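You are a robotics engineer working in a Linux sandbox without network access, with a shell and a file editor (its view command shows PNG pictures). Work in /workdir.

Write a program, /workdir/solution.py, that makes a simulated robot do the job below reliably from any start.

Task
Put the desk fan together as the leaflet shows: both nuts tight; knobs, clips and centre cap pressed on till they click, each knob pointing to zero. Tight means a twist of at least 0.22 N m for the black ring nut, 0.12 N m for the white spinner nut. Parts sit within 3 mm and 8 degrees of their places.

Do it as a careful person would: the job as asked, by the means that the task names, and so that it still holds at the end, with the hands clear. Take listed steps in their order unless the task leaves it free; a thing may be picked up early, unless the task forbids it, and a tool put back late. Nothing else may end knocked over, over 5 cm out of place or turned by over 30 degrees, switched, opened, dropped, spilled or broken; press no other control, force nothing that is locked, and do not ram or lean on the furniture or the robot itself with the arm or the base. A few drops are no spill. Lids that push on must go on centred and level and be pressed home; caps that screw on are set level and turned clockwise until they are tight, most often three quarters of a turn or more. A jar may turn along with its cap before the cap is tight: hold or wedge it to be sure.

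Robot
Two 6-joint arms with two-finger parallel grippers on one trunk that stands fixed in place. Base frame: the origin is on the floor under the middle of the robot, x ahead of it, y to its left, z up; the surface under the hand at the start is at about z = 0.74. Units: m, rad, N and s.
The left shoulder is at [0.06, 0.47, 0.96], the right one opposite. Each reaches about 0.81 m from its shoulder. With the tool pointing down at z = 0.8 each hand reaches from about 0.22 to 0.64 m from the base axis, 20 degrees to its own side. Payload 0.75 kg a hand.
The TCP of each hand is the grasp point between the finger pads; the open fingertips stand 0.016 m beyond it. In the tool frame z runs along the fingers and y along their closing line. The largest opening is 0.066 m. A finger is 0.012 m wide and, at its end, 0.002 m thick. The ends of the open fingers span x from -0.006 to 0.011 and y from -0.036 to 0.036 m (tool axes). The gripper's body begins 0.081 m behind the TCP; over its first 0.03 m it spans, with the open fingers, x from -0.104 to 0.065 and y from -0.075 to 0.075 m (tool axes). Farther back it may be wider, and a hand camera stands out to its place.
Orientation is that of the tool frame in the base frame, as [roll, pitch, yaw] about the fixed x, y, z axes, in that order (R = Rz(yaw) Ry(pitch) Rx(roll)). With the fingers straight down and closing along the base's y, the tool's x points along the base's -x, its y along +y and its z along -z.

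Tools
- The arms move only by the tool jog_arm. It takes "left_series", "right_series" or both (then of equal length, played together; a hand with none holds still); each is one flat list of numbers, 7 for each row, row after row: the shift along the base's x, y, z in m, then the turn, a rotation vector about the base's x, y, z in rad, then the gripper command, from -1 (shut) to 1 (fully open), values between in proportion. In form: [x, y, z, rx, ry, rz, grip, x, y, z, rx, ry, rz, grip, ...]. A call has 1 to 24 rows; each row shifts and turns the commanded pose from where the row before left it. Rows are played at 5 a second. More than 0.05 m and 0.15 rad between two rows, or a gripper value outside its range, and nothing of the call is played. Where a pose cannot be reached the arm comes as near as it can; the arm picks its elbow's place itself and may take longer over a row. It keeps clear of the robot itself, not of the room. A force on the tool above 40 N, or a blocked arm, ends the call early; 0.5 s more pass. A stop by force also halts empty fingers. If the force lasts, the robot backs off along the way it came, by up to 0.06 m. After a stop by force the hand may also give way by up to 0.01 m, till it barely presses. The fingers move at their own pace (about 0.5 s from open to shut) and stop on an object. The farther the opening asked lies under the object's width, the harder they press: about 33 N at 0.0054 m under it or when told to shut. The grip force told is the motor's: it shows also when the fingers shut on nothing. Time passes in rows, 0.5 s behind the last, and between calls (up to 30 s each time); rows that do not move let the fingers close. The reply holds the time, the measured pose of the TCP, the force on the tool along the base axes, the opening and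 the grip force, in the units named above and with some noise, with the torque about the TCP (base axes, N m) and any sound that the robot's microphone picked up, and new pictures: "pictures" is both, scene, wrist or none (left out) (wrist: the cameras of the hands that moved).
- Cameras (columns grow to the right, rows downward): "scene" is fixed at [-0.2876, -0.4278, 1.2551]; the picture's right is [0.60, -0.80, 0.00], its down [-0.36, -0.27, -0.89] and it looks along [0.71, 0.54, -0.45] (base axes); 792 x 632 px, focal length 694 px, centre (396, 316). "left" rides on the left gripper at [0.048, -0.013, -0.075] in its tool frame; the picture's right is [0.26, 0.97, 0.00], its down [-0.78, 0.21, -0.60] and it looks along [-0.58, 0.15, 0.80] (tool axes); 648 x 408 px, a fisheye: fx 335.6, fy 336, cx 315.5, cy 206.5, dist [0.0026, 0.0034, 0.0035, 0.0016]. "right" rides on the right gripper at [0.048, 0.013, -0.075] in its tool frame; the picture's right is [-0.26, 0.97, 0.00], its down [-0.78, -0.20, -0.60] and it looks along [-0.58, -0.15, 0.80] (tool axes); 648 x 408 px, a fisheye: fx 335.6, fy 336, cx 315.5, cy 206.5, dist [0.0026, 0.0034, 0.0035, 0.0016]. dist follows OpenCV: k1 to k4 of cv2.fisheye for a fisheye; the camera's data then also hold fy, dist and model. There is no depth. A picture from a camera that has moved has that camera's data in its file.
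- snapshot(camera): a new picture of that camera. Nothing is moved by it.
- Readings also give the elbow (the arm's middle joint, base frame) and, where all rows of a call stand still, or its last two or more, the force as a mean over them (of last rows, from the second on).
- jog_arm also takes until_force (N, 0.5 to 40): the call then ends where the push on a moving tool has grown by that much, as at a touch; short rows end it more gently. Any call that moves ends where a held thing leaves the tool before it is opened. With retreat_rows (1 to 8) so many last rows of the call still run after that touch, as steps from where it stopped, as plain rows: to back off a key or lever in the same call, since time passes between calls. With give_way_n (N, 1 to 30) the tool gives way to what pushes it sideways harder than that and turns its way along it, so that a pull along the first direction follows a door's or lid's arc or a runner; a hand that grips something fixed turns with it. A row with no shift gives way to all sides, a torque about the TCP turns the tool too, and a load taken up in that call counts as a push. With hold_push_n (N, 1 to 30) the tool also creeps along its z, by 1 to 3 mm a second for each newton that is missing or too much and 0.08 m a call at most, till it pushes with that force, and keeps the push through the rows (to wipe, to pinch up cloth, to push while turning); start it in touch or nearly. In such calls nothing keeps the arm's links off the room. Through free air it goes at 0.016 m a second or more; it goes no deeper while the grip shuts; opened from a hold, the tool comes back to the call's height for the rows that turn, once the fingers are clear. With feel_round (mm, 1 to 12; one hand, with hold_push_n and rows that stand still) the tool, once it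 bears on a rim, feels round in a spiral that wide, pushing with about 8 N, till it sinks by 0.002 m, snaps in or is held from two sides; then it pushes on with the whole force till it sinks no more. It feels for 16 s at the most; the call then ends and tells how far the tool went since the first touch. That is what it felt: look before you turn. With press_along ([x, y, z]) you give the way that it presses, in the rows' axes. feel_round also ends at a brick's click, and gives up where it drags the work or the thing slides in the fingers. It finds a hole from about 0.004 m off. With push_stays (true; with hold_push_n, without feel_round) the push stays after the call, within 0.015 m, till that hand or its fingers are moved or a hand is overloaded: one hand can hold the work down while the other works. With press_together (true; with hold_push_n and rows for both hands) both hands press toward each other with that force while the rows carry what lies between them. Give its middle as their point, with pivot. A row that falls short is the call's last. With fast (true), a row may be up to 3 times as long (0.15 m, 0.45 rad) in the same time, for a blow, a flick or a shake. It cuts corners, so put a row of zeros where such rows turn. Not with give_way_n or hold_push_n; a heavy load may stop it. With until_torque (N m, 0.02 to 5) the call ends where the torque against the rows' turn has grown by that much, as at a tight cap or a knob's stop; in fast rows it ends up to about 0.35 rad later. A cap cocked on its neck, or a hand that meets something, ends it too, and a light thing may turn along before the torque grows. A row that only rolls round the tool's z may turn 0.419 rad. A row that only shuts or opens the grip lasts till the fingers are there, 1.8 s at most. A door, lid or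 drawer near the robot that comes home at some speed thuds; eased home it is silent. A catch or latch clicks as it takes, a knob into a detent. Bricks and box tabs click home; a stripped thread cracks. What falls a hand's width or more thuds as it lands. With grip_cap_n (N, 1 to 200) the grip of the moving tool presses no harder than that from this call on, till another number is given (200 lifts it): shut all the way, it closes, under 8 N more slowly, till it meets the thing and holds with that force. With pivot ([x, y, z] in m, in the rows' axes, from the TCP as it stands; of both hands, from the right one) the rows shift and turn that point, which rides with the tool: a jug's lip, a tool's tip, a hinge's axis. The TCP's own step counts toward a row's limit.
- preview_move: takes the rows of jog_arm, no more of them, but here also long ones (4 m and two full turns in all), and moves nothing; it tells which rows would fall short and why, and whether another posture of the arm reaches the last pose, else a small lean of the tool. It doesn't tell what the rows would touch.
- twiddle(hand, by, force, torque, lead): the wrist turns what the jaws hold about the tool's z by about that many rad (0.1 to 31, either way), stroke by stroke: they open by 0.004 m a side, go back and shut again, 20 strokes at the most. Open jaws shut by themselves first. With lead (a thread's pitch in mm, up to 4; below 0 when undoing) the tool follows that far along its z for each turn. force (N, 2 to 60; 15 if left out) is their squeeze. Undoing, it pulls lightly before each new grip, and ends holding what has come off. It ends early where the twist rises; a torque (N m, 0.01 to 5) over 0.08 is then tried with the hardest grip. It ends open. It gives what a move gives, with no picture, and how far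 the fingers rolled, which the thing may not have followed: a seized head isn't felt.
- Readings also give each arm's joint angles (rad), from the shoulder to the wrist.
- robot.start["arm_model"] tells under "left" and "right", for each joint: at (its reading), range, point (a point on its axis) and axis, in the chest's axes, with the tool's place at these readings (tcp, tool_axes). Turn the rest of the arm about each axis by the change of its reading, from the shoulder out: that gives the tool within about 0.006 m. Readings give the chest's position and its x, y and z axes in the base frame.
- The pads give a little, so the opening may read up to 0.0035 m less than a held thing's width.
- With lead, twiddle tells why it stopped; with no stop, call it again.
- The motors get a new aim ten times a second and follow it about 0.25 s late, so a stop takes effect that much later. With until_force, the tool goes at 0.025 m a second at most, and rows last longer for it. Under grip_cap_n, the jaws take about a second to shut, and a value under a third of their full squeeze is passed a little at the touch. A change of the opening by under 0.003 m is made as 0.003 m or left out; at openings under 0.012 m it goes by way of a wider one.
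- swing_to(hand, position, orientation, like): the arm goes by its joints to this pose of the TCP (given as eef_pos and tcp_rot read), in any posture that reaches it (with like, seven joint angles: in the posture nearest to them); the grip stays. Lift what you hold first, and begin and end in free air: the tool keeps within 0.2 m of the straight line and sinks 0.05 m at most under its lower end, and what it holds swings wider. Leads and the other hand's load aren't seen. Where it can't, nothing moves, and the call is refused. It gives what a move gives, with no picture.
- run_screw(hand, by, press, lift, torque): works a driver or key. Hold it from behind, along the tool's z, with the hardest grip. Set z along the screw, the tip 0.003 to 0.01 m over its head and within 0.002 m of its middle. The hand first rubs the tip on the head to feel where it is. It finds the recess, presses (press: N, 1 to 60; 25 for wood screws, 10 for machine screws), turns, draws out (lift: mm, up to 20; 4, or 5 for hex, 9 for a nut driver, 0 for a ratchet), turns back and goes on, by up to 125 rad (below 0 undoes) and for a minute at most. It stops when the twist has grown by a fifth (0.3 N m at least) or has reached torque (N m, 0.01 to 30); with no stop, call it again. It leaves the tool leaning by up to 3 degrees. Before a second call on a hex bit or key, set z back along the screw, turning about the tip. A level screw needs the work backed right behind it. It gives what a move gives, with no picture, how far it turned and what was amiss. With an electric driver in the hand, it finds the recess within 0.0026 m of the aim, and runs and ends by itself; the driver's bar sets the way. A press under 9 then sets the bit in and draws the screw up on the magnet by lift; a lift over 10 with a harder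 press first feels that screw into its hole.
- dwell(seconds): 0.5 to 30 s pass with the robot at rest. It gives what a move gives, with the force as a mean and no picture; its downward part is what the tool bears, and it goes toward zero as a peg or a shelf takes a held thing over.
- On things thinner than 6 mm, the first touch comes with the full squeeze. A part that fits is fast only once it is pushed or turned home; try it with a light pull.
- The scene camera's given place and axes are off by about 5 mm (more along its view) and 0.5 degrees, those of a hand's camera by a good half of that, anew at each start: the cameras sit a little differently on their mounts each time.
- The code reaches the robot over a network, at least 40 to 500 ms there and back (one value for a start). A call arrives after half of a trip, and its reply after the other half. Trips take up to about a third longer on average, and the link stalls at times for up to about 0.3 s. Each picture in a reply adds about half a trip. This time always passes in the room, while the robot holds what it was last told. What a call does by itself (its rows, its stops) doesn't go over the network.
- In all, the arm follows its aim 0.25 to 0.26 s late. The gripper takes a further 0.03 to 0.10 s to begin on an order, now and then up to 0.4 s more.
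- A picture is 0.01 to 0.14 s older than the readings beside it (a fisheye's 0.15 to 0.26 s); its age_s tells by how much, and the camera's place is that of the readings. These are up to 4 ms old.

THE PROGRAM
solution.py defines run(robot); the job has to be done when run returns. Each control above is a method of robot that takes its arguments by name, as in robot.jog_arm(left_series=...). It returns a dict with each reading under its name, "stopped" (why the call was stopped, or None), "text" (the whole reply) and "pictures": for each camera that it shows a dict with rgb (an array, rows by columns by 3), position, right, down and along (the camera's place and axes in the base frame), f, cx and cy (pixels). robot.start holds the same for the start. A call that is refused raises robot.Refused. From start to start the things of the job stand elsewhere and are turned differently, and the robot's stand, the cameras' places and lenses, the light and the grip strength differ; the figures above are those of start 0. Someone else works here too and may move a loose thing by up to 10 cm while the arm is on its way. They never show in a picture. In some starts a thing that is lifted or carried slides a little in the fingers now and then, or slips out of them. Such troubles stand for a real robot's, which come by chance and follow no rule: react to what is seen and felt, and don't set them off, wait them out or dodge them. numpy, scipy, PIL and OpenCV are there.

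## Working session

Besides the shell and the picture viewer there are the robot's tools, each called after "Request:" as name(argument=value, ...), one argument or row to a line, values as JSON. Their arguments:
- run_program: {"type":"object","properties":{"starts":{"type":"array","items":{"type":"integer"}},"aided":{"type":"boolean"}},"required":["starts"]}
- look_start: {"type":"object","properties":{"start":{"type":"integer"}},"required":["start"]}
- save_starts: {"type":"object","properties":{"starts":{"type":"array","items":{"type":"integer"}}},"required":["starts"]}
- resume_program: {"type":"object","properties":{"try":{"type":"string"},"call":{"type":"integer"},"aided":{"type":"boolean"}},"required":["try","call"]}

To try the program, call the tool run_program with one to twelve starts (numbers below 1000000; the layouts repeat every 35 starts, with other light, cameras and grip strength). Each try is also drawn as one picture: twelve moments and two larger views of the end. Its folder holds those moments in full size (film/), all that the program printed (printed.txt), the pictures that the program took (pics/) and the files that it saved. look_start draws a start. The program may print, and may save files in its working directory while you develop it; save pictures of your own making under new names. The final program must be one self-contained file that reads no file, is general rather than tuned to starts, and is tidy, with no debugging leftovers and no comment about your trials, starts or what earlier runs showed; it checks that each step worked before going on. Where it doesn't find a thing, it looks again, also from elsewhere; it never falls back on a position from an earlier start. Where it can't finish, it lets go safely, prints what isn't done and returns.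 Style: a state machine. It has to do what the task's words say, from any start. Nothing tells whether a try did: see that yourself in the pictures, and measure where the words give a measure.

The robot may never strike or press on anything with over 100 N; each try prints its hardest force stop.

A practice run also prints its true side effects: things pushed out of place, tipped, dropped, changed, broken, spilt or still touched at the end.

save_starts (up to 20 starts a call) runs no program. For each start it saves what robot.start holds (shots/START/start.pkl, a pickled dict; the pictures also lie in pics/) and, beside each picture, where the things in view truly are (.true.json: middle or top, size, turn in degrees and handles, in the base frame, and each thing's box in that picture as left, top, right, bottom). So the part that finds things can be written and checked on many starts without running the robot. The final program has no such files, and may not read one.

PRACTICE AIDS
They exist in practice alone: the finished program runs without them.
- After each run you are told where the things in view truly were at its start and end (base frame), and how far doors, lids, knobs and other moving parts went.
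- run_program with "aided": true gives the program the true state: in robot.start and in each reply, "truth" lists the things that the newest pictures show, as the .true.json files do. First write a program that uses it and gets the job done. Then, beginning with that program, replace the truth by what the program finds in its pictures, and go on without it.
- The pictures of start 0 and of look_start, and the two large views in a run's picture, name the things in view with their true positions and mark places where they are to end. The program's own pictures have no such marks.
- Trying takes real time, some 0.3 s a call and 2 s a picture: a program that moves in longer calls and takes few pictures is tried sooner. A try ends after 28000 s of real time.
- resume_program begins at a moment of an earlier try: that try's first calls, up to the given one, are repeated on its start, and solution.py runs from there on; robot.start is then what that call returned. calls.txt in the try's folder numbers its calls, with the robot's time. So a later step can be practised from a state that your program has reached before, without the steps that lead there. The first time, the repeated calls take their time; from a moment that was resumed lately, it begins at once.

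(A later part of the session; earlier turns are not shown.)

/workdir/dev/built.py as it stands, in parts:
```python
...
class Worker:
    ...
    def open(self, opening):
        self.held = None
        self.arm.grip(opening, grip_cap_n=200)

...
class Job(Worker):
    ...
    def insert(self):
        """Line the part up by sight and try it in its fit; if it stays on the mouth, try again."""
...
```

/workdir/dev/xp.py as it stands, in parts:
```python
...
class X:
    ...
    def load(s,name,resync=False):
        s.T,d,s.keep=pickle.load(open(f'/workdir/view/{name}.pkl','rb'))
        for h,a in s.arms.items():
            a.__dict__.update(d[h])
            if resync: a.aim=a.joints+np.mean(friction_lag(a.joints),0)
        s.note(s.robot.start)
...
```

```bash
cd /workdir; sed -n 1,260p src/h_room.py
```

```text
from g_finding import *  # BUILD-DROP

# ----------------------------------------------------------------------------------------------
# The fan as it grows, and the choice of grasps and ways that keep clear of everything.
# ----------------------------------------------------------------------------------------------

ORDER = (SPEED_KNOB, TIMER_KNOB, WHITE_GUARD, RING_NUT, SPACER, PROPELLER, SPINNER_NUT, TEAL_GUARD,
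         CLIP, CLIP, CLIP, CLIP, CAP)


class Seat:
    """Where a part goes.  Heights of its underside above the stand's, in millimetres: at the top of
    what it must pass, at the mouth of its fit, where it rests unforced, and where it ends."""

    def __init__(self, top, mouth, rest, end, places=((0, 0),)):
        self.top, self.mouth, self.rest, self.end = np.array([top, mouth, rest, end]) * MM
        self.places = [placed(x, y, end) for x, y in places]


SEATS = {
    SPEED_KNOB: Seat(30.5, 30.5, 22.5, 21.5, [(-KNOB_X, KNOB_Y)]),
    TIMER_KNOB: Seat(30.5, 30.5, 22.5, 21.5, [(KNOB_X, KNOB_Y)]),
    WHITE_GUARD: Seat(144, 93.1, 87.8, 87.8),
    RING_NUT: Seat(144, 106.4, 98.7, 93.5),
    SPACER: Seat(144, 144, 105.5, 105.5),
    PROPELLER: Seat(144, 144, 114, 114),
    SPINNER_NUT: Seat(144, 144, 141.5, 134.5),
    TEAL_GUARD: Seat(149, 136.8, 124.3, 124.3),
    CLIP: Seat(136.8, 136.8, 130.5, 129, [TAB_RADIUS * along(angle * DEG)[:2] for angle in TAB_ANGLES]),
    CAP: Seat(167.8, 167.8, 159.5, 157.5),
}
BLADE_DISC = Solid(62, (4, 16), shows="")
PINS = Body(WHITE_GUARD.body.solids[3::2])
NECK_AND_SHAFT = Body(STAND.body.solids[4:6])


class Fan:
    """The stand and the parts on it, whose poses are given in the stand's frame."""

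    def __init__(self, where, parts=()):
        self.pose, self.parts = where, list(parts)

    @property
    def due(self):
        return ORDER[len(self.parts)]

    def has(self, kind):
        return any(part.kind is kind for part in self.parts)

    def free_seats(self, kind):
        return [seat for seat in SEATS[kind].places
                if all(norm(seat[:3, 3] - part.pose[:3, 3]) > 3 * MM for part in self.parts if part.kind is kind)]

    def at_turn_of(self, kind):
        """The fan as it will be when this kind of part is put on."""
        fan = Fan(self.pose, self.parts)
        for earlier in ORDER[len(self.parts):ORDER.index(kind)]:
            fan.parts.append(Thing(earlier, fan.free_seats(earlier)[0]))
        return fan

    @property
    def body(self):
        """What shows of it from above."""
        shown = {part.kind: part.kind.body for part in self.parts}
        shown[PROPELLER] = Body([PROPELLER.body.solids[0], BLADE_DISC])
        body, hidden = STAND.body, ()
        if self.has(WHITE_GUARD):
            body, hidden = NECK_AND_SHAFT, KNOBS
        if self.has(TEAL_GUARD):
            body, hidden, shown[WHITE_GUARD] = Body([]), (*KNOBS, *NUTS, SPACER, PROPELLER), PINS
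        return sum((shown[part.kind].moved(part.pose) for part in self.parts if part.kind not in hidden), body)

    @property
    def pieces(self):
        """The stand and the large parts on it, in the base frame."""
        return [Thing(STAND, self.pose)] + [Thing(part.kind, self.pose @ part.pose) for part in self.parts if not part.kind.small]

    @property
    def skin(self):
        skins = [apply(part.pose, BLADE_DISC.skin(8 * MM)) if part.kind is PROPELLER else part.skin for part in self.parts]
        return apply(self.pose, np.concatenate([STAND.skin, *skins]))

    def goals(self, kind):
        """The poses in which the part may be put on."""
        step = kind.period if kind in KNOBS + GUARDS else 10
        return np.array([self.pose @ seat @ round_about(yaw) for seat in self.free_seats(kind) for yaw in range(0, 360, step)])


def corners(*spans):
    return np.stack(np.meshgrid(*spans), -1).reshape(-1, 3) * MM


FINGERS = [Hull(finger_points(hull, 1, 0) * MM) for hull in FINGER_HULLS]
HAND_CORNERS = corners((-104, 65), (-75, 75), (-81, -135))
HAND_POINTS = np.r_[corners(np.linspace(-104, 65, 9), np.linspace(-75, 75, 7), (-81, -108, -135)),
                    corners((-25, 0, 25), np.linspace(-45, 45, 5), (0, -30, -55))]
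HAND = [Hull(HAND_CORNERS), Hull(corners((-50, 50), (-50, 50), (-135, -250)))]
FIRST_TWIST, LAST_TWIST = -2.6, 2.5
LEANS = np.array([0, 10, 20, 30, 40, 48, -10, -20, -30]) * DEG
VANTAGES = ((0, -1.5, 0), (0, -0.9, 0.1), (0, -0.5, 0.45), (0, 0, 0.2), (0.06, 0, 0.55), (0, 0.5, 0.45), (0, 0.9, 0.1), (0, 1.5, 0))
FOOT = STAND.body.solids[0].skin(6 * MM)


def clearance(tool, gap, points):
    """The room that the hand has among these points and over the board, beyond what its big parts need."""
    local = apply(inverse(tool), points)
    beside = np.c_[local[:, 0], np.abs(local[:, 1]) - gap / 2, local[:, 2]]
    return min(FINGERS[0].distance(beside), FINGERS[1].distance(beside) - 2 * MM,
               *(hull.distance(local) - 5 * MM for hull in HAND), apply(tool, HAND_CORNERS)[:, 2].min() - BOARD_Z - 10 * MM)


def crowding(room, least):
    """The cost of having so little room."""
    return math.inf if room < least else max(0.0, 1 - (room - least) / (5 * MM)) ** 2


def strain(arm, tools):
    """The cost of the arm's postures for these poses of the tool."""
    joints = arm.joints_for(tools)
    slack = arm.slack(joints)
    cost = 2 * np.maximum(0.3 - slack, 0) + 0.1 * joints[..., 3] ** 2 + 0.01 * joints[..., 5] ** 2
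    return np.where(slack > 0.02, cost, np.inf)


def as_held(kind, held):
    """A part's pose in the tool's frame once the pads have centred it and set it square."""
    if kind is WHITE_GUARD:
        return held
    axis = held[:3, 2]
    rotation = turn_between(axis, unit(axis * [1, 0, 1])) @ held[:3, :3]
    return pose(apply(held, UP * kind.hold_z) * [1, 0, 1] - rotation[:, 2] * kind.hold_z, rotation)


def tip_heights(tools, gaps, board):
    """How high the lowest corner of the fingertips stands over the ground at these openings."""
    tips = corners((TIP_X - 4.8, TIP_X + 4.8), np.outer([-1, 1], gaps).ravel() / 2 / MM, TIP_Z)
    ends = tips @ np.swapaxes(tools[..., :3, :3], -1, -2) + tools[..., None, :3, 3]
    return (ends[..., 2] - board.ground(ends)).min(-1), ends[..., 2].min(-1)


def grasps(thing, board, leans):
    """Poses of the tool that pinch the part with the closing line level, and their costs."""
    kind, axis, tipped = thing.kind, thing.pose[:3, 2], tilt_of(thing.pose) > 50 * DEG
    if kind is WHITE_GUARD:
        rims = [thing.pose @ round_about(side + aside) for side in range(0, 360, 90) for aside in (-15, 0, 15)]
        spots = [(apply(rim, (74.2 * MM, 0, kind.hold_z)), heading(rim[:3, 1] * sense), 0.4 * (number % 3 != 1))
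                 for number, rim in enumerate(rims) for sense in (1, -1)]
    else:
        centre = thing.middle if tipped else apply(thing.pose, UP * kind.hold_z)
        spots = [(centre, (0 if thing.upright else heading(axis)) + yaw * DEG, 0.0) for yaw in range(0, 360, 10)]
    pad = pose((0 if kind in NUTS else -TIP_X * MM, 0, kind.hold_z - kind.tips_z - TIP_Z * MM))
    centres, yaws, costs = (np.repeat(column, len(leans), 0) for column in zip(*spots))
    leans = np.tile(leans, len(spots))
    tools = np.tile(np.eye(4), (len(leans), 1, 1))
    tools[:, :3, :3], tools[:, :3, 3] = hand_turn(yaws, leans), centres
    tools = tools @ pad
    heights, lowest = tip_heights(tools, [kind.width, kind.opening + 4 * MM], board)
    lifts = np.maximum(1.5 * MM - heights, 0)
    tools[:, 2, 3] += lifts
    skews = np.abs(tools[:, :3, 1] @ axis)
    usable = (skews < (0.1 if tipped else 0.35)) & (lowest + lifts < thing.skin[:, 2].max() - 2.5 * MM)
    return tools[usable], (costs + np.maximum(0.8 * leans, -1.3 * leans) + 2 * skews + lifts / (8 * MM))[usable]


def looking_at(arm, point, distance, yaw, lean):
    """The pose of the tool at which the hand's camera has the point in clear view."""
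    rotation = hand_turn(yaw, lean)
    return pose(point - rotation @ (unit((-0.35, 0.14 * arm.side, 0.92)) * distance + arm.mount[:3, 3]), rotation)


class Plan:
    """Which arm takes a part with which pose of the tool, and where part and tool end: down on the
    board, or on the fan.  In that case the seat is the goal in the stand's frame."""

    def __init__(self, thing, arm, grasp, goal, end, cost):
        self.thing, self.arm, self.grasp, self.goal, self.end = thing, arm, grasp, goal, end
        self.cost, self.onward, self.seat = cost, math.inf, None

    @property
    def mounts(self):
        return self.seat is not None


def trouble(things):
    """The cost of moving these parts aside."""
    return sum(1 if thing.kind.small else 4 for thing in things)


def cheapest(plans):
    return min(filter(None, plans), key=lambda plan: plan.cost, default=None)


class Room:
    """What is known of the table: the board, the fan and the loose parts."""

    def __init__(self, arms, board, fan, things):
        self.arms, self.board, self.fan, self.things = arms, board, fan, things
        self.near = None
        front = max([BOARD_HALF[0] + 0.035] + [board.local(thing.middle)[0] + 0.03 for thing in things])
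        across, up = np.meshgrid(np.arange(-0.36, 0.37, 0.012), np.arange(0.0, 0.27, 0.012))
        self.leaflet = apply(board.pose, np.stack([front + 0.5 * up, across, up + TABLE_Z - BOARD_Z], -1).reshape(-1, 3))

    def obstacles(self, without=None, near=None):
        skins = [thing.skin for thing in self.things if thing is not without]
        if without is None or without.kind is not STAND:
            skins.append(self.fan.skin)
        points = np.concatenate([self.leaflet, *skins])
        return points if near is None else points[norm(points[:, :2] - near[:2], axis=1) < 0.28]

    def blockers(self, thing):
        """The large things that may hide some of this one."""
        return [(other.kind.body, other.pose) for other in self.things + self.fan.pieces
                if not other.kind.small and other.kind is not thing.kind and norm(other.middle - thing.middle) < 0.2]

    def without(self, *things):
        room = copy.copy(self)
        room.things = [thing for thing in self.things if thing not in things]
        return room

    def at_turn_of(self, kind, stand):
        """The room as it will be when such a part is put on, with the stand at that pose."""
        room = self.without(*(thing for thing in self.things if ORDER.index(thing.kind) < ORDER.index(kind)))
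        room.fan, room.near = self.fan.at_turn_of(kind), None
        room.fan.pose = stand
        return room

    def pick_cost(self, thing, tool, around):
        kind, own = thing.kind, thing.skin
        cost = crowding(min(clearance(raised(tool, h), kind.opening, around) for h in (0, kind.hover)), 2.5 * MM)
        if kind is PROPELLER:
            blades = own[norm(kind.skin[:, :2], axis=1) > 16 * MM]
            return cost + 0.5 * crowding(min(clearance(tool, gap, blades) for gap in (kind.width, kind.opening)), 0.5 * MM)
        return cost + (math.inf if clearance(tool, kind.opening, own) < 0.5 * MM else 0)

    def reach_costs(self, arm, thing, tools):
        """The costs of the arm's postures at these grasps, and of departing from the plan in hand."""
        costs = strain(arm, tools) + strain(arm, raised(tools, thing.kind.hover))
        if self.near:
            costs += [0.4 * (arm is not self.near.arm or norm(difference(tool, self.near.grasp)) > 0.1) for tool in tools]
        return costs

    def picks(self, thing):
        """The poses of the tool with which an arm could take the part."""
        tools, around = grasps(thing, self.board, LEANS)[0], self.obstacles(thing, thing.middle)
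        reached = np.min([self.reach_costs(arm, thing, tools) for arm in self.arms], 0) < math.inf
        return (tool for tool in tools[reached] if self.pick_cost(thing, tool, around) < math.inf)

    def can_pick(self, thing):
        return next(self.picks(thing), None) is not None

    def goal_costs(self, arm, kind, ends, goals, mounts):
        """The costs of these poses of the tool at the goals, as far as posture and sight go."""
        seat = SEATS[kind]
        rise = seat.top - seat.end + 12 * MM if mounts else 30 * MM
        costs = strain(arm, ends) + strain(arm, raised(ends, rise))
        if not mounts:
            sunk = np.maximum(-tip_heights(ends, [kind.release], self.board)[0], 0)
            return costs + np.where(sunk < 3 * MM, sunk / (3 * MM), np.inf), rise
        joints = arm.joints_for(ends)
        costs += np.where(joints[..., 2] > 0.6, 6 * np.maximum(0.9 - joints[..., 2], 0), np.inf)
```

```bash
cd /workdir; sed -n 261,500p src/h_room.py
```

```text
        if kind in NUTS:
            costs += np.abs(joints[..., 5] - FIRST_TWIST)
        elif kind in (*KNOBS, CLIP):
            inward = self.fan.pose[:2, 3] - goals[:, :2, 3]
            facing = -(ends[..., :2, 0] * inward).sum(-1) / norm(inward, axis=-1) / norm(ends[..., :2, 0], axis=-1)
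            costs += 0.3 * (1 - facing) + np.where(facing > -0.3, 0, 0.8 if kind is CLIP else np.inf)
        return costs, rise

    def best_plan(self, thing, goals, mounts, holder=None):
        """The cheapest way to take the part to one of the goals.  The holder is an arm that has it already."""
        kind, best = thing.kind, None
        around, there = self.obstacles(thing, thing.middle), self.obstacles(thing, goals[0, :3, 3])
        leans = LEANS[:1] if mounts and kind in NUTS else LEANS
        tools, own_costs = (holder.tool[None], np.zeros(1)) if holder else grasps(thing, self.board, leans)
        if not len(tools):
            return None
        helds = [inverse(tool) @ thing.pose for tool in tools]
        ends = goals[None] @ np.array([inverse(held if holder else as_held(kind, held)) for held in helds])[:, None]
        picks, places = {}, {}
        for arm in [holder] if holder else self.arms:
            at_goals, rise = self.goal_costs(arm, kind, ends, goals, mounts)
            costs = (own_costs + (0 if holder else self.reach_costs(arm, thing, tools)))[:, None] + at_goals
            for i, j in zip(*np.unravel_index(np.argsort(costs, axis=None), costs.shape)):
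                if costs[i, j] >= (best.cost if best else math.inf):
                    break
                if i not in picks:
                    picks[i] = 0 if holder else self.pick_cost(thing, tools[i], around)
                if picks[i] < math.inf:
                    key = np.round(ends[i, j] * 1000).astype(int).tobytes()
                    if key not in places:
                        room = min(clearance(raised(ends[i, j], h), kind.release, there) for h in (0, rise / 2, rise))
                        places[key] = crowding(room, (-1 if holder else 1) * MM if mounts else 4 * MM)
                    cost = costs[i, j] + picks[i] + places[key]
                    if cost < (best.cost if best else math.inf):
                        best = Plan(thing, arm, tools[i], goals[j], ends[i, j], cost)
        return best

    def mounting(self, thing, holder=None, seat=None):
        """A plan that takes the part straight onto the fan, to this seat or to any that is free.
        A nut has to sit on the wrist's axis."""
        if holder and thing.kind in NUTS:
            held = inverse(holder.tool) @ thing.pose
            fit = norm(held[:2, 3]) < 3 * MM and angle_between(held[:3, 2], -UP) < 7 * DEG
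        else:
            fit = holder or tilt_of(thing.pose) < (5 if thing.kind in NUTS else 15) * DEG
        goals = self.fan.goals(thing.kind) if seat is None else (self.fan.pose @ seat)[None]
        plan = self.best_plan(thing, goals, True, holder) if fit else None
        if plan:
            plan.seat = inverse(self.fan.pose) @ plan.goal
        return plan

    def free_spots(self, thing, way, spare):
        """Places on or just before the board with room for the part and the hand, the handiest first.
        They lie off the stand's way and the spare points."""
        radius = thing.kind.radius
        spots = MAP[::12, ::12].reshape(-1, 2)
        before = thing.kind.small & (np.abs(self.board.local(spots)[:, 0] + BOARD_HALF[0] + radius + 24 * MM) < 12 * MM)
        spots = spots[before | (self.board.inset(spots) > min(radius, 30 * MM) + 18 * MM)]
        spots = spots[norm(spots - way[-1][:2, 3], axis=1) > 0.125 + radius]
        taken = np.concatenate([self.obstacles(thing)[::3], *(apply(where, FOOT[::3]) for where in way), *spare])[:, :2]
        room = np.array([norm(taken - spot, axis=1).min() for spot in spots]) - radius
        reach = np.min([norm(spots - arm.shoulder[:2], axis=1) for arm in self.arms], 0)
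        costs = norm(spots - thing.middle[:2], axis=1) + np.abs(reach - 0.45) + 5 * np.maximum(0.07 - room, 0)
        return [spots[k] for k in np.argsort(costs + (self.board.inset(spots) < 0)) if room[k] > 20 * MM]

    def ferrying(self, thing, spare=(), holder=None):
        """A plan that sets the part down where it can be taken onto the fan, or else between the arms.
        One that is tipped is turned as far toward upright as the wrist allows, and topples the rest."""
        if not holder and not self.can_pick(thing):
            return None
        kind, tilt = thing.kind, tilt_of(thing.pose)
        way = [self.fan.pose] + [where for leg in self.stand_legs() for where in leg]
        later = self.at_turn_of(kind, way[-1]).without(thing)
        nearest = min((arm.shoulder - thing.middle for arm in self.arms), key=norm)
        aligned = rot_z(-heading(thing.pose[:3, 2] if tilt < 150 * DEG else nearest)) @ thing.pose[:3, :3]
        spots, yaws = self.free_spots(thing, way, spare), range(0, 360, 30)
        if not spots and not kind.small and not holder:
            return self.making_room(thing, way, spare)

        def plan_to(spot, rotation, yaws):
            goals = np.array([lying(kind, spot, rot_z(yaw * DEG) @ rotation, self.board.ground(spot)) for yaw in yaws])
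            return self.best_plan(thing, goals, False, holder)

        for swing in dict.fromkeys(np.clip((tilt, tilt - 25 * DEG, 0), 0, 65 * DEG)):
            rotation, plans = rot_y(-swing) @ aligned, []
            for spot in spots[:120:3] + spots[120::2]:
                plan = plan_to(spot, rotation, yaws)
                if plan is None:
                    continue
                costs = {yaw: then.cost for yaw in (yaws if kind in KNOBS else [0])
                         if (then := later.mounting(Thing(kind, level_at(*spot, yaw * DEG + yaw_of(rotation)))))}
                handy = [yaw for yaw in costs if costs[yaw] < min(costs.values()) + 0.4]
                if handy and (onward := plan_to(spot, rotation, handy) if kind in KNOBS else plan):
                    plan, onward.onward = onward, min(costs.values())
                if plan.onward < 2.2:
                    return plan
                plans.append(plan)
                if kind in KNOBS and len(plans) > 8:
                    break
            plans = [plan for plan in plans if holder or not thing.upright or norm(plan.goal[:2, 3] - thing.middle[:2]) > 30 * MM]
            if plans:
                return min(plans, key=lambda plan: plan.cost + min(2 * plan.onward, 20)
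                           + 10 * max(norm(plan.goal[:3, 3] - arm.shoulder) for arm in self.arms))
        return None

    def making_room(self, thing, way, spare):
        """A plan that takes a small part off a place where this large one could then lie."""
        small = [other for other in self.things if other.kind.small]
        options = [(spot, [other for other in small if norm(other.skin[:, :2] - spot, axis=1).min() < thing.kind.radius + 22 * MM])
                   for spot in self.without(*small).free_spots(thing, way, spare)]
        spot, crowd = min(options, key=lambda option: len(option[1]), default=(None, []))
        return next(filter(None, (self.ferrying(other, (*spare, thing.kind.skin + [*spot, 0])) for other in crowd)), None)

    def freeing(self, thing):
        """A plan that takes away a neighbour which keeps the hand from this part."""
        if self.can_pick(thing):
            return None
        others = [other for other in self.things if other is not thing and norm(other.middle - thing.middle) < 0.3]
        options = [(tool, [other for other in others if self.pick_cost(thing, tool, other.skin) == math.inf])
                   for tool in self.without(*others).picks(thing)]
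        options.sort(key=lambda option: trouble(option[1]))
        for tool, hindering in options[:6]:
            hand = apply(tool, HAND_POINTS)
            spare = hand[hand[:, 2] < BOARD_Z + 55 * MM], thing.skin
            if plan := next(filter(None, (self.ferrying(other, spare) for other in hindering)), None):
                return plan
        return None

    def stand_legs(self):
        """How the stand is slid and then turned to where both arms can work on it, with its knobs
        toward the robot: for each leg, the poses along it."""
        def reach(spot):
            return min(norm(spot - arm.shoulder[:2]) for arm in self.arms)

        def facing(spot):
            def farthest_clip(turned):
                return max(reach(apply(level_at(*spot, turned), seat[:3, 3])[:2]) for seat in SEATS[CLIP].places)

            best = min(np.arange(-110, -69, 5) * DEG, key=farthest_clip)
            good = abs(wrap(yaw + 90 * DEG)) < 30 * DEG and farthest_clip(yaw) < max(farthest_clip(best) + 9 * MM, 0.555)
            return yaw if good else best

        if self.fan.has(WHITE_GUARD):
            return []
        here, yaw = self.fan.pose[:2, 3], yaw_of(self.fan.pose)
        x = 0.355 + np.clip(0.07 - self.board.inset((0.355, 0)), 0, 0.055)
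        if -0.022 < here[0] - x < 0.012 and abs(here[1]) < 0.045 and reach(here) < 0.572:
            routes = [[here]]
        else:
            spots = sorted(((x, y) for y in (0, -0.015, 0.015, -0.035, 0.035)), key=lambda spot: reach(spot) > 0.562)[:3]
            routes = [[*corner, spot] for spot in spots if reach(spot) < 0.568
                      for corner in ([], [(spot[0], here[1])], [(here[0], spot[1])])]
        ways = []
        for route in routes:
            stops = [level_at(*spot, yaw) for spot in (here, *route)] + [level_at(*route[-1], facing(route[-1]))]
            steps = [norm(difference(b, a) / [1, 1, 1, 10, 10, 10]) for a, b in zip(stops, stops[1:])]
            ways.append([straight(a, b, math.ceil(step / 0.022)) for a, b, step in zip(stops, stops[1:], steps) if step > 8 * MM])
        return min(ways, key=lambda legs: trouble(self.in_the_way(legs)) + 0.8 * len(legs))

    def in_the_way(self, legs):
        """The parts that the stand's foot would meet along these legs."""
        def meets(thing, where):
            return (np.abs(apply(inverse(where), thing.skin)[:, :2] / MM - (0, -22)) < (72, 82)).all(1).any()

        return [thing for thing in self.things if any(meets(thing, where) for leg in legs for where in leg)]

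    def shoving(self, leg):
        """A plan that moves the stand along the leg, held by its motor."""
        stand, plans = Thing(STAND, level_at(*self.fan.pose[:2, 3], yaw_of(self.fan.pose))), []
        around = self.obstacles(stand)
        tools, own_costs = grasps(stand, self.board, LEANS[:6])
        paths = np.array([stand.pose, *leg])[None] @ inverse(stand.pose) @ tools[:, None]
        for arm in self.arms:
            jumps = np.abs(np.diff(arm.joints_for(paths), axis=1)).max((1, 2))
            costs = (own_costs + self.reach_costs(arm, stand, tools) + strain(arm, paths).max(1)
                     + strain(arm, raised(paths[:, -1], STAND.hover)) + np.where(jumps < 0.8, 0, np.inf))
            for i in np.argsort(costs)[:min(40, np.isfinite(costs).sum())]:
                cost = costs[i] + self.pick_cost(stand, tools[i], around)
                plans.append(Plan(stand, arm, tools[i], leg, paths[i, -1], cost))
        return cheapest(plan for plan in plans if plan.cost < math.inf)

    def next_plan(self):
        """What to move next: the stand to its place, a part out of the way, or the next part onto the fan."""
        legs = self.stand_legs()
        for thing in self.in_the_way(legs):
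            if plan := self.ferrying(thing) or self.freeing(thing):
                return plan
        if legs:
            return self.shoving(legs[0])
        kind = self.fan.due
        for thing in self.things if kind is WHITE_GUARD else ():
            if not self.at_turn_of(thing.kind, self.fan.pose).can_pick(thing) and (plan := self.ferrying(thing)):
                return plan
        things = [thing for thing in self.things if thing.kind is kind]
        direct = cheapest(map(self.mounting, things))
        if direct and direct.cost < 2.5:
            return direct
        ferry = cheapest(map(self.ferrying, [direct.thing] if direct else things))
        if direct:
            return ferry if ferry and ferry.onward < direct.cost - 1 else direct
        return ferry or next(filter(None, map(self.freeing, things)), None)

    def vantages(self, arm, point, distance):
        """Poses of the tool in free air from which the arm sees the point."""
        points, ahead = self.obstacles(), heading(point - arm.shoulder)
        tools = [looking_at(arm, point, distance + farther, ahead + aside, lean) for farther, aside, lean in VANTAGES]
        return [tool for tool in tools if arm.slack(arm.joints_for(tool)) > 0 and clearance(tool, FULL_GAP, points) > 14 * MM]

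    def route(self, arm, target, load=None, held=None):
        """Joint angles that take the tool to the target at the lowest height that is clear."""
        def aloft(tool, height):
            tool = raised(tool, max(0.0, height - tool[2, 3]))
            for _ in range(60):
                if arm.joints_for(tool)[2] > JOINT_RANGE[0, 2]:
                    break
                tool = pose(3 * MM * unit((arm.shoulder - tool[:3, 3]) * [1, 1, 0])) @ tool
            return tool

        def clear(tool):
            carried = load and (load.kind.hull.distance(apply(inverse(tool @ held), points)) < 15 * MM
                                or apply(tool @ held, load.kind.skin)[:, 2].min() < BOARD_Z + 15 * MM)
            return not carried and tool[2, 3] > BOARD_Z + 35 * MM and clearance(tool, max(arm.opening, arm.gap), points) > 12 * MM

        here, points = arm.tool, self.obstacles(load)
        for height in (0.0, 0.83, 0.87, 0.91, 0.95, 0.98, 1.01):
            first, last = aloft(here, height), aloft(target, height)
            start, end = arm.joints_for(first), arm.joints_for(last)
            count = 2 + int(norm(first[:3, 3] - last[:3, 3]) / 0.015 + np.abs(end - start).max() / 0.15)
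            if all(map(clear, arm.tool_at(np.linspace(start, end, count)))):
                break
        return arm.line(here, first) + [start, end, end] + arm.line(last, target)
```

```bash
cd /workdir; cat src/e_parts.py; cat dev/x_body.py
```

```text
from d_fingers import *  # BUILD-DROP

# ----------------------------------------------------------------------------------------------
# The parts of the fan.  Each has its origin in the middle of its underside and z along its axis;
# the stand's origin is under the motor's axis, with the knobs toward -y.
# ----------------------------------------------------------------------------------------------

TAB_RADIUS = 84.3
TAB_ANGLES = (45, 135, 225, 315)
KNOB_X, KNOB_Y = 32.0, -66.0


def stand_body():
    solids = [Solid((62.1, 72.1, 22.5), (0, 20.8), shows="tc", at=placed(0, -22), pitch=4),
              Solid((62, 72, 22.4), (1, 18), ANY, "b", placed(0, -22), pitch=8),
              Solid(26.9, (45.9, 87.8)),
              Solid((12.6, 12.6, 0.3), (87.8, 93.1), ANY, "tc"),
              Solid(9.9, (93.1, 106.4), ANY, "tc"),
              Solid(2.8, (106.4, 144), ANY, "ts")]
    for side in (-1, 1):
        solids += [Solid(2.85, (22, 30.5), ANY, "s", placed(side * KNOB_X, KNOB_Y), pitch=1.5),
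                   Solid((3.2, 9.9, 0.5), (22, 71.3), ANY, "tcs", placed(side * 31.3, 0), pitch=4),
                   Solid(7.55, (34.6, 39.1), TEAL, "tbs", placed(0, 0, 62.5, rot_y(side * 90 * DEG)))]
        for vent in (rot_z(angle * DEG) for angle in range(0, 360, 20)):
            solids.append(Wire(vent @ (27, side * 1.2, 54), vent @ (27, side * 1.2, 72), vent @ (0, side, 0), DARK, 4))
    return Body(solids)


def white_guard_body():
    solids = [Solid(76.6, (26, 36.3), shows="tcbsh", hole=71.9, pitch=4),
              Solid(27.2, (0, 5.2), shows="tch", hole=(13.2, 13.2, 0.2))]
    for tab in map(round_about, TAB_ANGLES):
        solids += [Solid((9.4, 7, 2), (32, 36.5), shows="t", at=tab @ placed(82.3)),
                   Solid(2.4, (36.5, 48.9), ANY, "ts", tab @ placed(TAB_RADIUS))]
    return Body(solids)


def teal_guard_body():
    solids = [Solid(76.5, (0, 6), TEAL, "bs", hole=72.5, pitch=4),
              Solid(21.7, (30, 33.2), TEAL, "t"),
              Solid(9.8, (33.2, 43.5), ANY, "tc")]
    for tab in map(round_about, TAB_ANGLES):
        solids += [Solid((9.4, 6.9, 2), (0, 4.7), TEAL, "tb", tab @ placed(82.3)),
                   Solid(3.8, (0, 4.7), ANY, "hc", tab @ placed(TAB_RADIUS), hole=2.8, solid=False)]
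    return Body(solids)


def propeller_body():
    blade = np.array([(16.1, -13.6, 3.5), (25.9, -25.4, 2.8), (35.8, -33.4, 2.8), (44.2, -33.5, 3.8),
                      (52.9, -28.6, 5.2), (62.0, -11.5, 8.3), (62.8, 6.1, 10.9), (56.7, 22.2, 13.5),
                      (49.1, 30.4, 14.9), (41.0, 32.5, 16.0), (30.9, 28.3, 16.6), (17.2, 13.9, 15.8)])
    solids = [Solid(15.1, (0, 20), ANY, "tch", hole=3.0, pitch=1.5)]
    for angle in (0, 120, 240):
        corners = blade @ rot_z(angle * DEG).T
        solids += [Wire(a, b, np.cross(b - a, UP), WARM, 4) for a, b in zip(corners, corners[1:])]
    return Body(solids)


def knob_body(look):
    return Body([Solid(13.1, (0, 13.7), look, "tbs", pitch=1.5),
                 Solid((1.2, 5.1, 0.1), (15.9, 16), LIGHT, "t", placed(0, 5.9), pitch=0.8, solid=False)])


def lid_body(radius, height, *marks):
    return Body([Solid(radius, (0, height), ANY, "t", pitch=1.5),
                 Solid(radius, (0, height - 1), ANY, "bs", pitch=1.5), *marks])


def hoops(*rings):
    """Thin rings, as (radius, height) pairs, that stand in for a guard's wires."""
    return [Solid(radius, (z - 1, z), hole=radius - 1) for radius, z in rings]


class Kind:
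    """A sort of part.  Sizes are given in millimetres.
    tint: the mixes of log colours in which it stands out from what lies round it
    period: the turn in degrees after which it looks the same, 0 if it is round
    hold: the width between the pads, the height of their middle, and of the fingertips"""

    def __init__(self, name, body, radius, height, tint, hold, period=0, bulk=()):
        self.name, self.body, self.tint, self.period = name, body, np.atleast_2d(np.asarray(tint, np.float32)), period
        self.radius, self.height = radius * MM, height * MM
        self.small = radius < 30
        self.width, self.hold_z, self.tips_z = np.array(hold) * MM
        solids = [solid for solid in body.solids if solid.solid] + list(bulk)
        self.skin = np.concatenate([solid.skin(5 * MM) for solid in solids]
                                   + [solid.rows[0] for solid in body.solids if isinstance(solid, Wire)])
        self.hull = Hull(self.skin)
        self.opening = min(self.width + 14 * MM, FULL_GAP)
        self.release = min(self.width + 10 * MM, FULL_GAP)
        self.hover = max(35 * MM, self.height - self.tips_z + 15 * MM)


BLACK, WHITE, BRIGHT = (-0.4, -0.4, -0.4), (0, 0.6, 2.4), 3 * np.eye(3, dtype=np.float32)
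STAND = Kind("stand", stand_body(), 104, 144, BRIGHT, (53.8, 82, 73), 360)
SPEED_KNOB = Kind("speed knob", knob_body(DARK), 13.1, 16, BLACK, (26.2, 10, 5), 360)
TIMER_KNOB = Kind("timer knob", knob_body(WARM), 13.1, 16, (1, -1, 0), (26.2, 10, 5), 360)
WHITE_GUARD = Kind("white guard", white_guard_body(), 92, 49, BRIGHT, (4.2, 33, 29.8), 90,
                   hoops((50, 5), (62, 10), (71, 20)))
RING_NUT = Kind("ring nut", Body([Solid(20.1, (0, 9.8), DARK, "tbsh", hole=11.1, pitch=1.5)]),
                20.1, 10, BLACK, (39.5, 5.5, 2))
SPACER = Kind("spacer", Body([Solid(8.05, (0, 8.3), WARM, "tcbsh", hole=3.0, pitch=1)]),
              8.05, 8.3, (-0.3, 1.5, -1.2), (16.1, 5, 2.2))
PROPELLER = Kind("propeller", propeller_body(), 63, 20, [(1, -1, 0), (0.5, 0, -0.5)], (30.2, 17, 13.8), 120)
SPINNER_NUT = Kind("spinner nut", lid_body(12.1, 13.5), 12.1, 14.5, WHITE, (24.2, 8, 4))
TEAL_GUARD = Kind("teal guard", teal_guard_body(), 92, 44, (-2, 1, 1), (19.6, 39, 35.3), 90,
                  hoops((76, 14), (70, 22), (60, 28), (45, 32), (33, 33)))
CLIP = Kind("clip", Body([Solid(6.35, (0, 11.4), DARK, "tbs", pitch=1)]), 6.35, 12.6, BLACK, (12.7, 8.5, 4.5))
CAP = Kind("centre cap", lid_body(19.1, 12.7, Solid(13.95, (13.9, 14), DARK, "t", pitch=2, solid=False),
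                                  Solid(12.15, (13.9, 14), LIGHT, "t", pitch=2, solid=False)),
           19.1, 14, WHITE, (38.2, 8, 4))
KNOBS, NUTS, GUARDS = (SPEED_KNOB, TIMER_KNOB), (RING_NUT, SPINNER_NUT), (WHITE_GUARD, TEAL_GUARD)


class Thing:
    """One part and where it lies."""

    def __init__(self, kind, where):
        self.kind, self.pose = kind, where

    @property
    def middle(self):
        return apply(self.pose, UP * self.kind.height / 2)

    @property
    def upright(self):
        return tilt_of(self.pose) < 7 * DEG

    @property
    def skin(self):
        return apply(self.pose, self.kind.skin)

    def covers(self, place):
        """Whether the place lies within its outline or right at it, seen from above."""
        if self.kind is STAND:
            return bool(np.all(np.abs(apply(inverse(self.pose), [*place[:2], 0])[:2] / MM - (0, -22)) < (62, 72)))
        radius = {PROPELLER: 20 * MM, WHITE_GUARD: 70 * MM, TEAL_GUARD: 76 * MM}.get(self.kind, self.kind.radius + 4 * MM)
        return norm(self.middle[:2] - place[:2]) < radius
import sys; sys.path.insert(0,'/workdir/dev')
from debug import *
def run(robot):
    link=Link(robot); arm=Arm(link,'right'); other=Arm(link,'left'); log=[]
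    other.play([other.joints_for(pose((0.28,0.42,1.02),DOWN))])
    here=linkage(arm.shoulder,arm.aim)[0]
    for y in (-.35,-.2,-.1,0,.07):
      for z in (.77,.92):
        for yaw,lean in ((0,0),(0,30),(0,48),(60,0),(60,40),(120,0),(180,0),(180,-30),(-60,0),(-60,30)):
            path=[pose((x,y,z),hand_turn(yaw*DEG,lean*DEG)) for x in np.arange(.40,.115,-.0125)]
            rows=[[*difference(b,a),1] for a,b in zip([here]+path,path)]
            try: t=robot.preview_move(right_series=np.ravel(rows).tolist())['text']
            except robot.Refused as e: t=str(e)
            log.append((path,t))
    pickle.dump(log,open('log.pkl','wb')); print(log[80][1][:1500])
```

```bash
cd /workdir; cat > dev/t_body.py <<'E'
import sys,re; sys.path.insert(0,'/workdir/dev')
from debug import *
log=pickle.load(open('/workdir/runs/043_start101/log.pkl','rb'))
sh=np.array([0.06,-0.47,0.96])
k=0
for path,t in log:
    if 'body' in t or k<2:
        k+=1
        if k<4: print(t[:900]); print('--')
E
python dev/t_body.py; cat dev/debug.py | head -120
```

```text
right hand would fall short: row 17, 18, 19, 20, 21, 22, 23 (row 17: the arm would meet the robot's body; short by 0.006 m and 0.0 rad; no clear posture reaches the last pose from here)
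--
right hand would fall short: row 12, 13, 14, 15, 16, 17, 18, 19, 20, 21, 22, 23 (row 12: the arm would meet the robot's body; short by 0.013 m and 0.0 rad; no clear posture reaches the last pose from here)
--
right hand would fall short: row 14, 15, 16, 17, 18, 19, 20, 21, 22, 23 (row 14: the arm would meet the robot's body; short by 0.006 m and 0.0 rad; no clear posture reaches the last pose from here)
--
"""dev wrapper: records, logs against the truth, saves snapshots"""
import sys,os,pickle,time,json,io,glob
sys.path.insert(0,'/workdir/dev')
os.environ.setdefault('OPENBLAS_NUM_THREADS','1')
import built
from built import *
np.set_printoptions(precision=1,suppress=True,linewidth=250)
U=np.array([1e3]*3+[57.3]*3)
NM={'stand':('desk fan stand',(0,-22,72)),'white guard':('small white guard',(0,0,24.5)),'teal guard':('small teal guard',(0,0,22)),'propeller':('small orange propeller',(5.5,1.5,10)),
 'spacer':('hub spacer',(0,0,4.2)),'speed knob':('black speed knob',(0,0,8)),'timer knob':('red timer knob',(0,0,8)),'ring nut':('black ring nut',(0,0,5)),'spinner nut':('white spinner nut',(0,0,7.3)),'clip':('rim clip',(0,0,6.3)),'centre cap':('centre cap',(0,0,7))}
KINDS={k.name:k for k in ORDER+(STAND,)}
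def extra(r):
    skip=('time_s','left_','right_','chest','stops so','left joints','right joints')
    return ' | '.join(l for l in r['text'].split('\n') if not l.startswith(skip) and 'picture' not in l)[:200]
class Rec:
    def __init__(s,robot,n=0):
        s.robot=robot; s.start=robot.start; s.Refused=robot.Refused; s.n=n; s.f=open('rec.pkl','wb'); s.T={}; s.keep('start',{},robot.start)
    def keep(s,name,kw,r):
        for k,(n,c) in NM.items():
            t=[t for t in r.get('truth',[]) if t['name']==n]
            if t: s.T[k]=t
        d=dict(r); d['pictures']={c:{k:v for k,v in p.items() if k!='rgb'} for c,p in (r.get('pictures') or {}).items()}
        pickle.dump((s.n,name,kw,d),s.f); s.f.flush()
    def __getattr__(s,name):
        def call(**kw):
            r=getattr(s.robot,name)(**kw); s.n+=1; s.keep(name,kw,r)
            e=extra(r)
            if 'heard' in e or r.get('stopped'): print(f'[{s.n}] !!',e[:130])
            return r
        return call
class Saver(pickle.Pickler):
    def persistent_id(s,o):
        if isinstance(o,Kind): return o.name
        if isinstance(o,(Rec,Replay)): return 'robot'
        if isinstance(o,dict) and 'left_eef_pos' in o: return 'latest'
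def restore(path,robot,latest):
    u=pickle.Unpickler(open(path,'rb')); u.persistent_load=lambda i: robot if i=='robot' else latest if i=='latest' else KINDS[i]
    return u.load()
def true_pose(t,k):
    R=rot_z(t['yaw']*DEG); return pose(np.array(t['centre'])-R@np.array(NM[k][1])*MM,R)
class Debug(Job):
    OV='ov'
    def truth(s):
        T=s.link.robot.T
        if not s.plan or s.kind.name not in T or 'stand' not in T: return ''
        k=s.kind.name; ref=s.arm.tool[:3,3]; t=min(T[k],key=lambda t:norm(np.array(t['centre'])-ref))
        if s.plan.mounts and (s.offered or norm(np.array(t['centre'])-s.plan.goal[:3,3])<.09 and s.held is not None):
            S=true_pose(T['stand'][0],'stand')
            if s.fan.has(WHITE_GUARD) and s.kind in (TEAL_GUARD,CLIP) and 'white guard' in T:
                S[:3,:3]=rot_z(yaw_of(S)+wrap(T['white guard'][0]['yaw']*DEG-yaw_of(S),math.pi/2))
            d=difference(true_pose(t,k),S@s.plan.seat)*U
            return f"TRUE-seat {d[:3]} yaw {wrap(d[5],s.kind.period) if s.kind.period else 0:.0f} tilt {t['tilt']}"
        return f"TRUE {np.array(t['centre'])*1e3} yaw {t['yaw']} tilt {t['tilt']}"
    def note(s,label,*values,look=False):
        a=s.arm; r=s.link.latest
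        if look and s.link.robot.T and AIDED_LOOKS: s.link.call('snapshot',camera=a.name)
        print(f"[{s.link.robot.n}]  ",label,*values,f"F={a.reading('contact_force')} gap={a.gap*1e3:.1f}",s.truth() if look else '',flush=True)
    def seen(s,label,view,body,fit,guess,blockers):
        n=s.link.robot.n; p=fit.pose
        rel=f"at {p[:3,3]*1e3} yaw {yaw_of(p)/DEG:.0f} tilt {tilt_of(p)/DEG:.0f}" if label=='loose' else ''
        if label=='fan' and s.held is not None and s.plan.mounts: rel=f"part-seat {difference(s.arm.tool@s.held,p@s.plan.seat)*U}"
        print(f"[{n}]   {label} sup {fit.support:.2f}/{fit.count} d {difference(p,guess)*U}",rel,s.truth() if label!='held' and rel or label=='on fan' else '',flush=True)
        if getattr(view,'canvas',None) is None: view.canvas=cv2.resize((view.smooth[:,:,::-1]>>8).astype(np.uint8),None,fx=2,fy=2,interpolation=cv2.INTER_CUBIC)
        back=inverse(view.pose); o=Outline(view,body,fit.where,[(b,back@w) for b,w in blockers])
        for x,y in o.pixels: cv2.circle(view.canvas,(int(round((2*x+.5)*8)),int(round((2*y+.5)*8))),8,(0,255,0) if label=='fan' else (0,0,255),-1,cv2.LINE_AA,3)
        os.makedirs(s.OV,exist_ok=True); cv2.imwrite(f'{s.OV}/{n:04d}.jpg',view.canvas,[cv2.IMWRITE_JPEG_QUALITY,80])
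    def enter(s,state):
        n=s.link.robot.n
        if state.__name__ not in('screw','regrip','seat','let_go','carry'): print(f"[{n}] == {state.__name__} t={s.link.latest['time_s']:.0f} cpu={time.process_time():.0f}",flush=True)
        if isinstance(s.link.robot,Rec):
            os.makedirs('snap',exist_ok=True); Saver(open(f'snap/{n:04d}_{state.__name__}.pkl','wb')).dump((s,state.__name__,s.link.robot.T))
    def surveyed(s):
        print('   stand',s.fan.pose[:2,3]*1e3,round(yaw_of(s.fan.pose)/DEG),'things',*[f"{t.kind.name[:3]}{tuple(int(x) for x in t.middle[:2]*1e3)}{'/%d'%(tilt_of(t.pose)/DEG) if not t.upright else ''}".replace(' ','') for t in s.room.things],len(s.room.things)+len(s.fan.parts),flush=True)
    def planned(s):
        p=s.plan; T=p.grasp
        print(f"   PLAN {s.kind.name} {p.arm.name} at {p.thing.middle[:2]*1e3} lean {math.asin(np.clip(T[2,0],-1,1))/-DEG:.0f} cost {p.cost:.1f}",'MOUNT '+str(p.seat[:2,3]*1e3) if p.mounts else f'SHOVE {p.goal[-1][:2,3]*1e3} {yaw_of(p.goal[-1])/DEG:.0f}' if s.kind is STAND else f'FERRY {p.goal[:2,3]*1e3}',flush=True)
AIDED_LOOKS=False
class Tee:
    def __init__(s): s.f=open('log.txt','w'); s.o=sys.stdout
    def write(s,t):
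        s.f.write(t); s.f.flush()
        if t.startswith(('Setback','Not done','The fan is')): s.o.write(t[:110]+'\n')
    def flush(s): s.o.flush()
def run(robot,snap=None):
    sys.stdout=Tee()
    if snap:
        rec=Rec(robot,int(os.path.basename(snap)[:4])); job,state,rec.T=restore(snap,rec,robot.start); job.run(getattr(job,state))
    else:
        job=Debug(Rec(robot)); job.run(job.begin)
Job.lost=False
def resumed(robot,snap):
    rec=Rec(robot,int(os.path.basename(snap)[:4])); job,state,rec.T=restore(snap,rec,robot.start); return job
class Replay:
    class Refused(Exception): pass
    class End(BaseException): pass
    def __init__(s,run,n,until):
        s.run=run; s.R={}; s.n=n; s.until=until; s.T={}
        with open(run+'/rec.pkl','rb') as f:
            while True:
                try: e=pickle.load(f); s.R[e[0]]=e
                except Exception: break
        s.first=min(s.R)
        calls=[k for k in sorted(s.R) if k>s.first and s.R[k][3]['pictures']]
        names=sorted({int(f.split('_')[0]) for f in os.listdir(run+'/pics') if f.endswith('.png')})
        s.pic=dict(zip(calls,names[len(names)-len(calls):])); s.pic[s.first]=0
    def reply(s,n):
        d=dict(s.R[n][3])
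        for c,p in d['pictures'].items():
            f=f'{s.run}/pics/{s.pic[n]:03d}_{c}.png'
            if os.path.exists(f): p['rgb']=cv2.imread(f)[:,:,::-1]
        for k,(nm,c) in NM.items():
            t=[t for t in d.get('truth',[]) if t['name']==nm]
            if t: s.T[k]=t
        return d
    def latest(s): return next(s.R[n][3] for n in range(s.n,-1,-1) if n in s.R and 'left_eef_pos' in s.R[n][3])
    def __getattr__(s,name):
        def call(**kw):
            s.n+=1
            if s.n>s.until or s.n not in s.R: raise Replay.End('end')
            if s.R[s.n][1]!=name or s.R[s.n][2].get('pictures')!=kw.get('pictures'): raise Replay.End(f'diverged at {s.n}: {name} vs {s.R[s.n][1]}')
```

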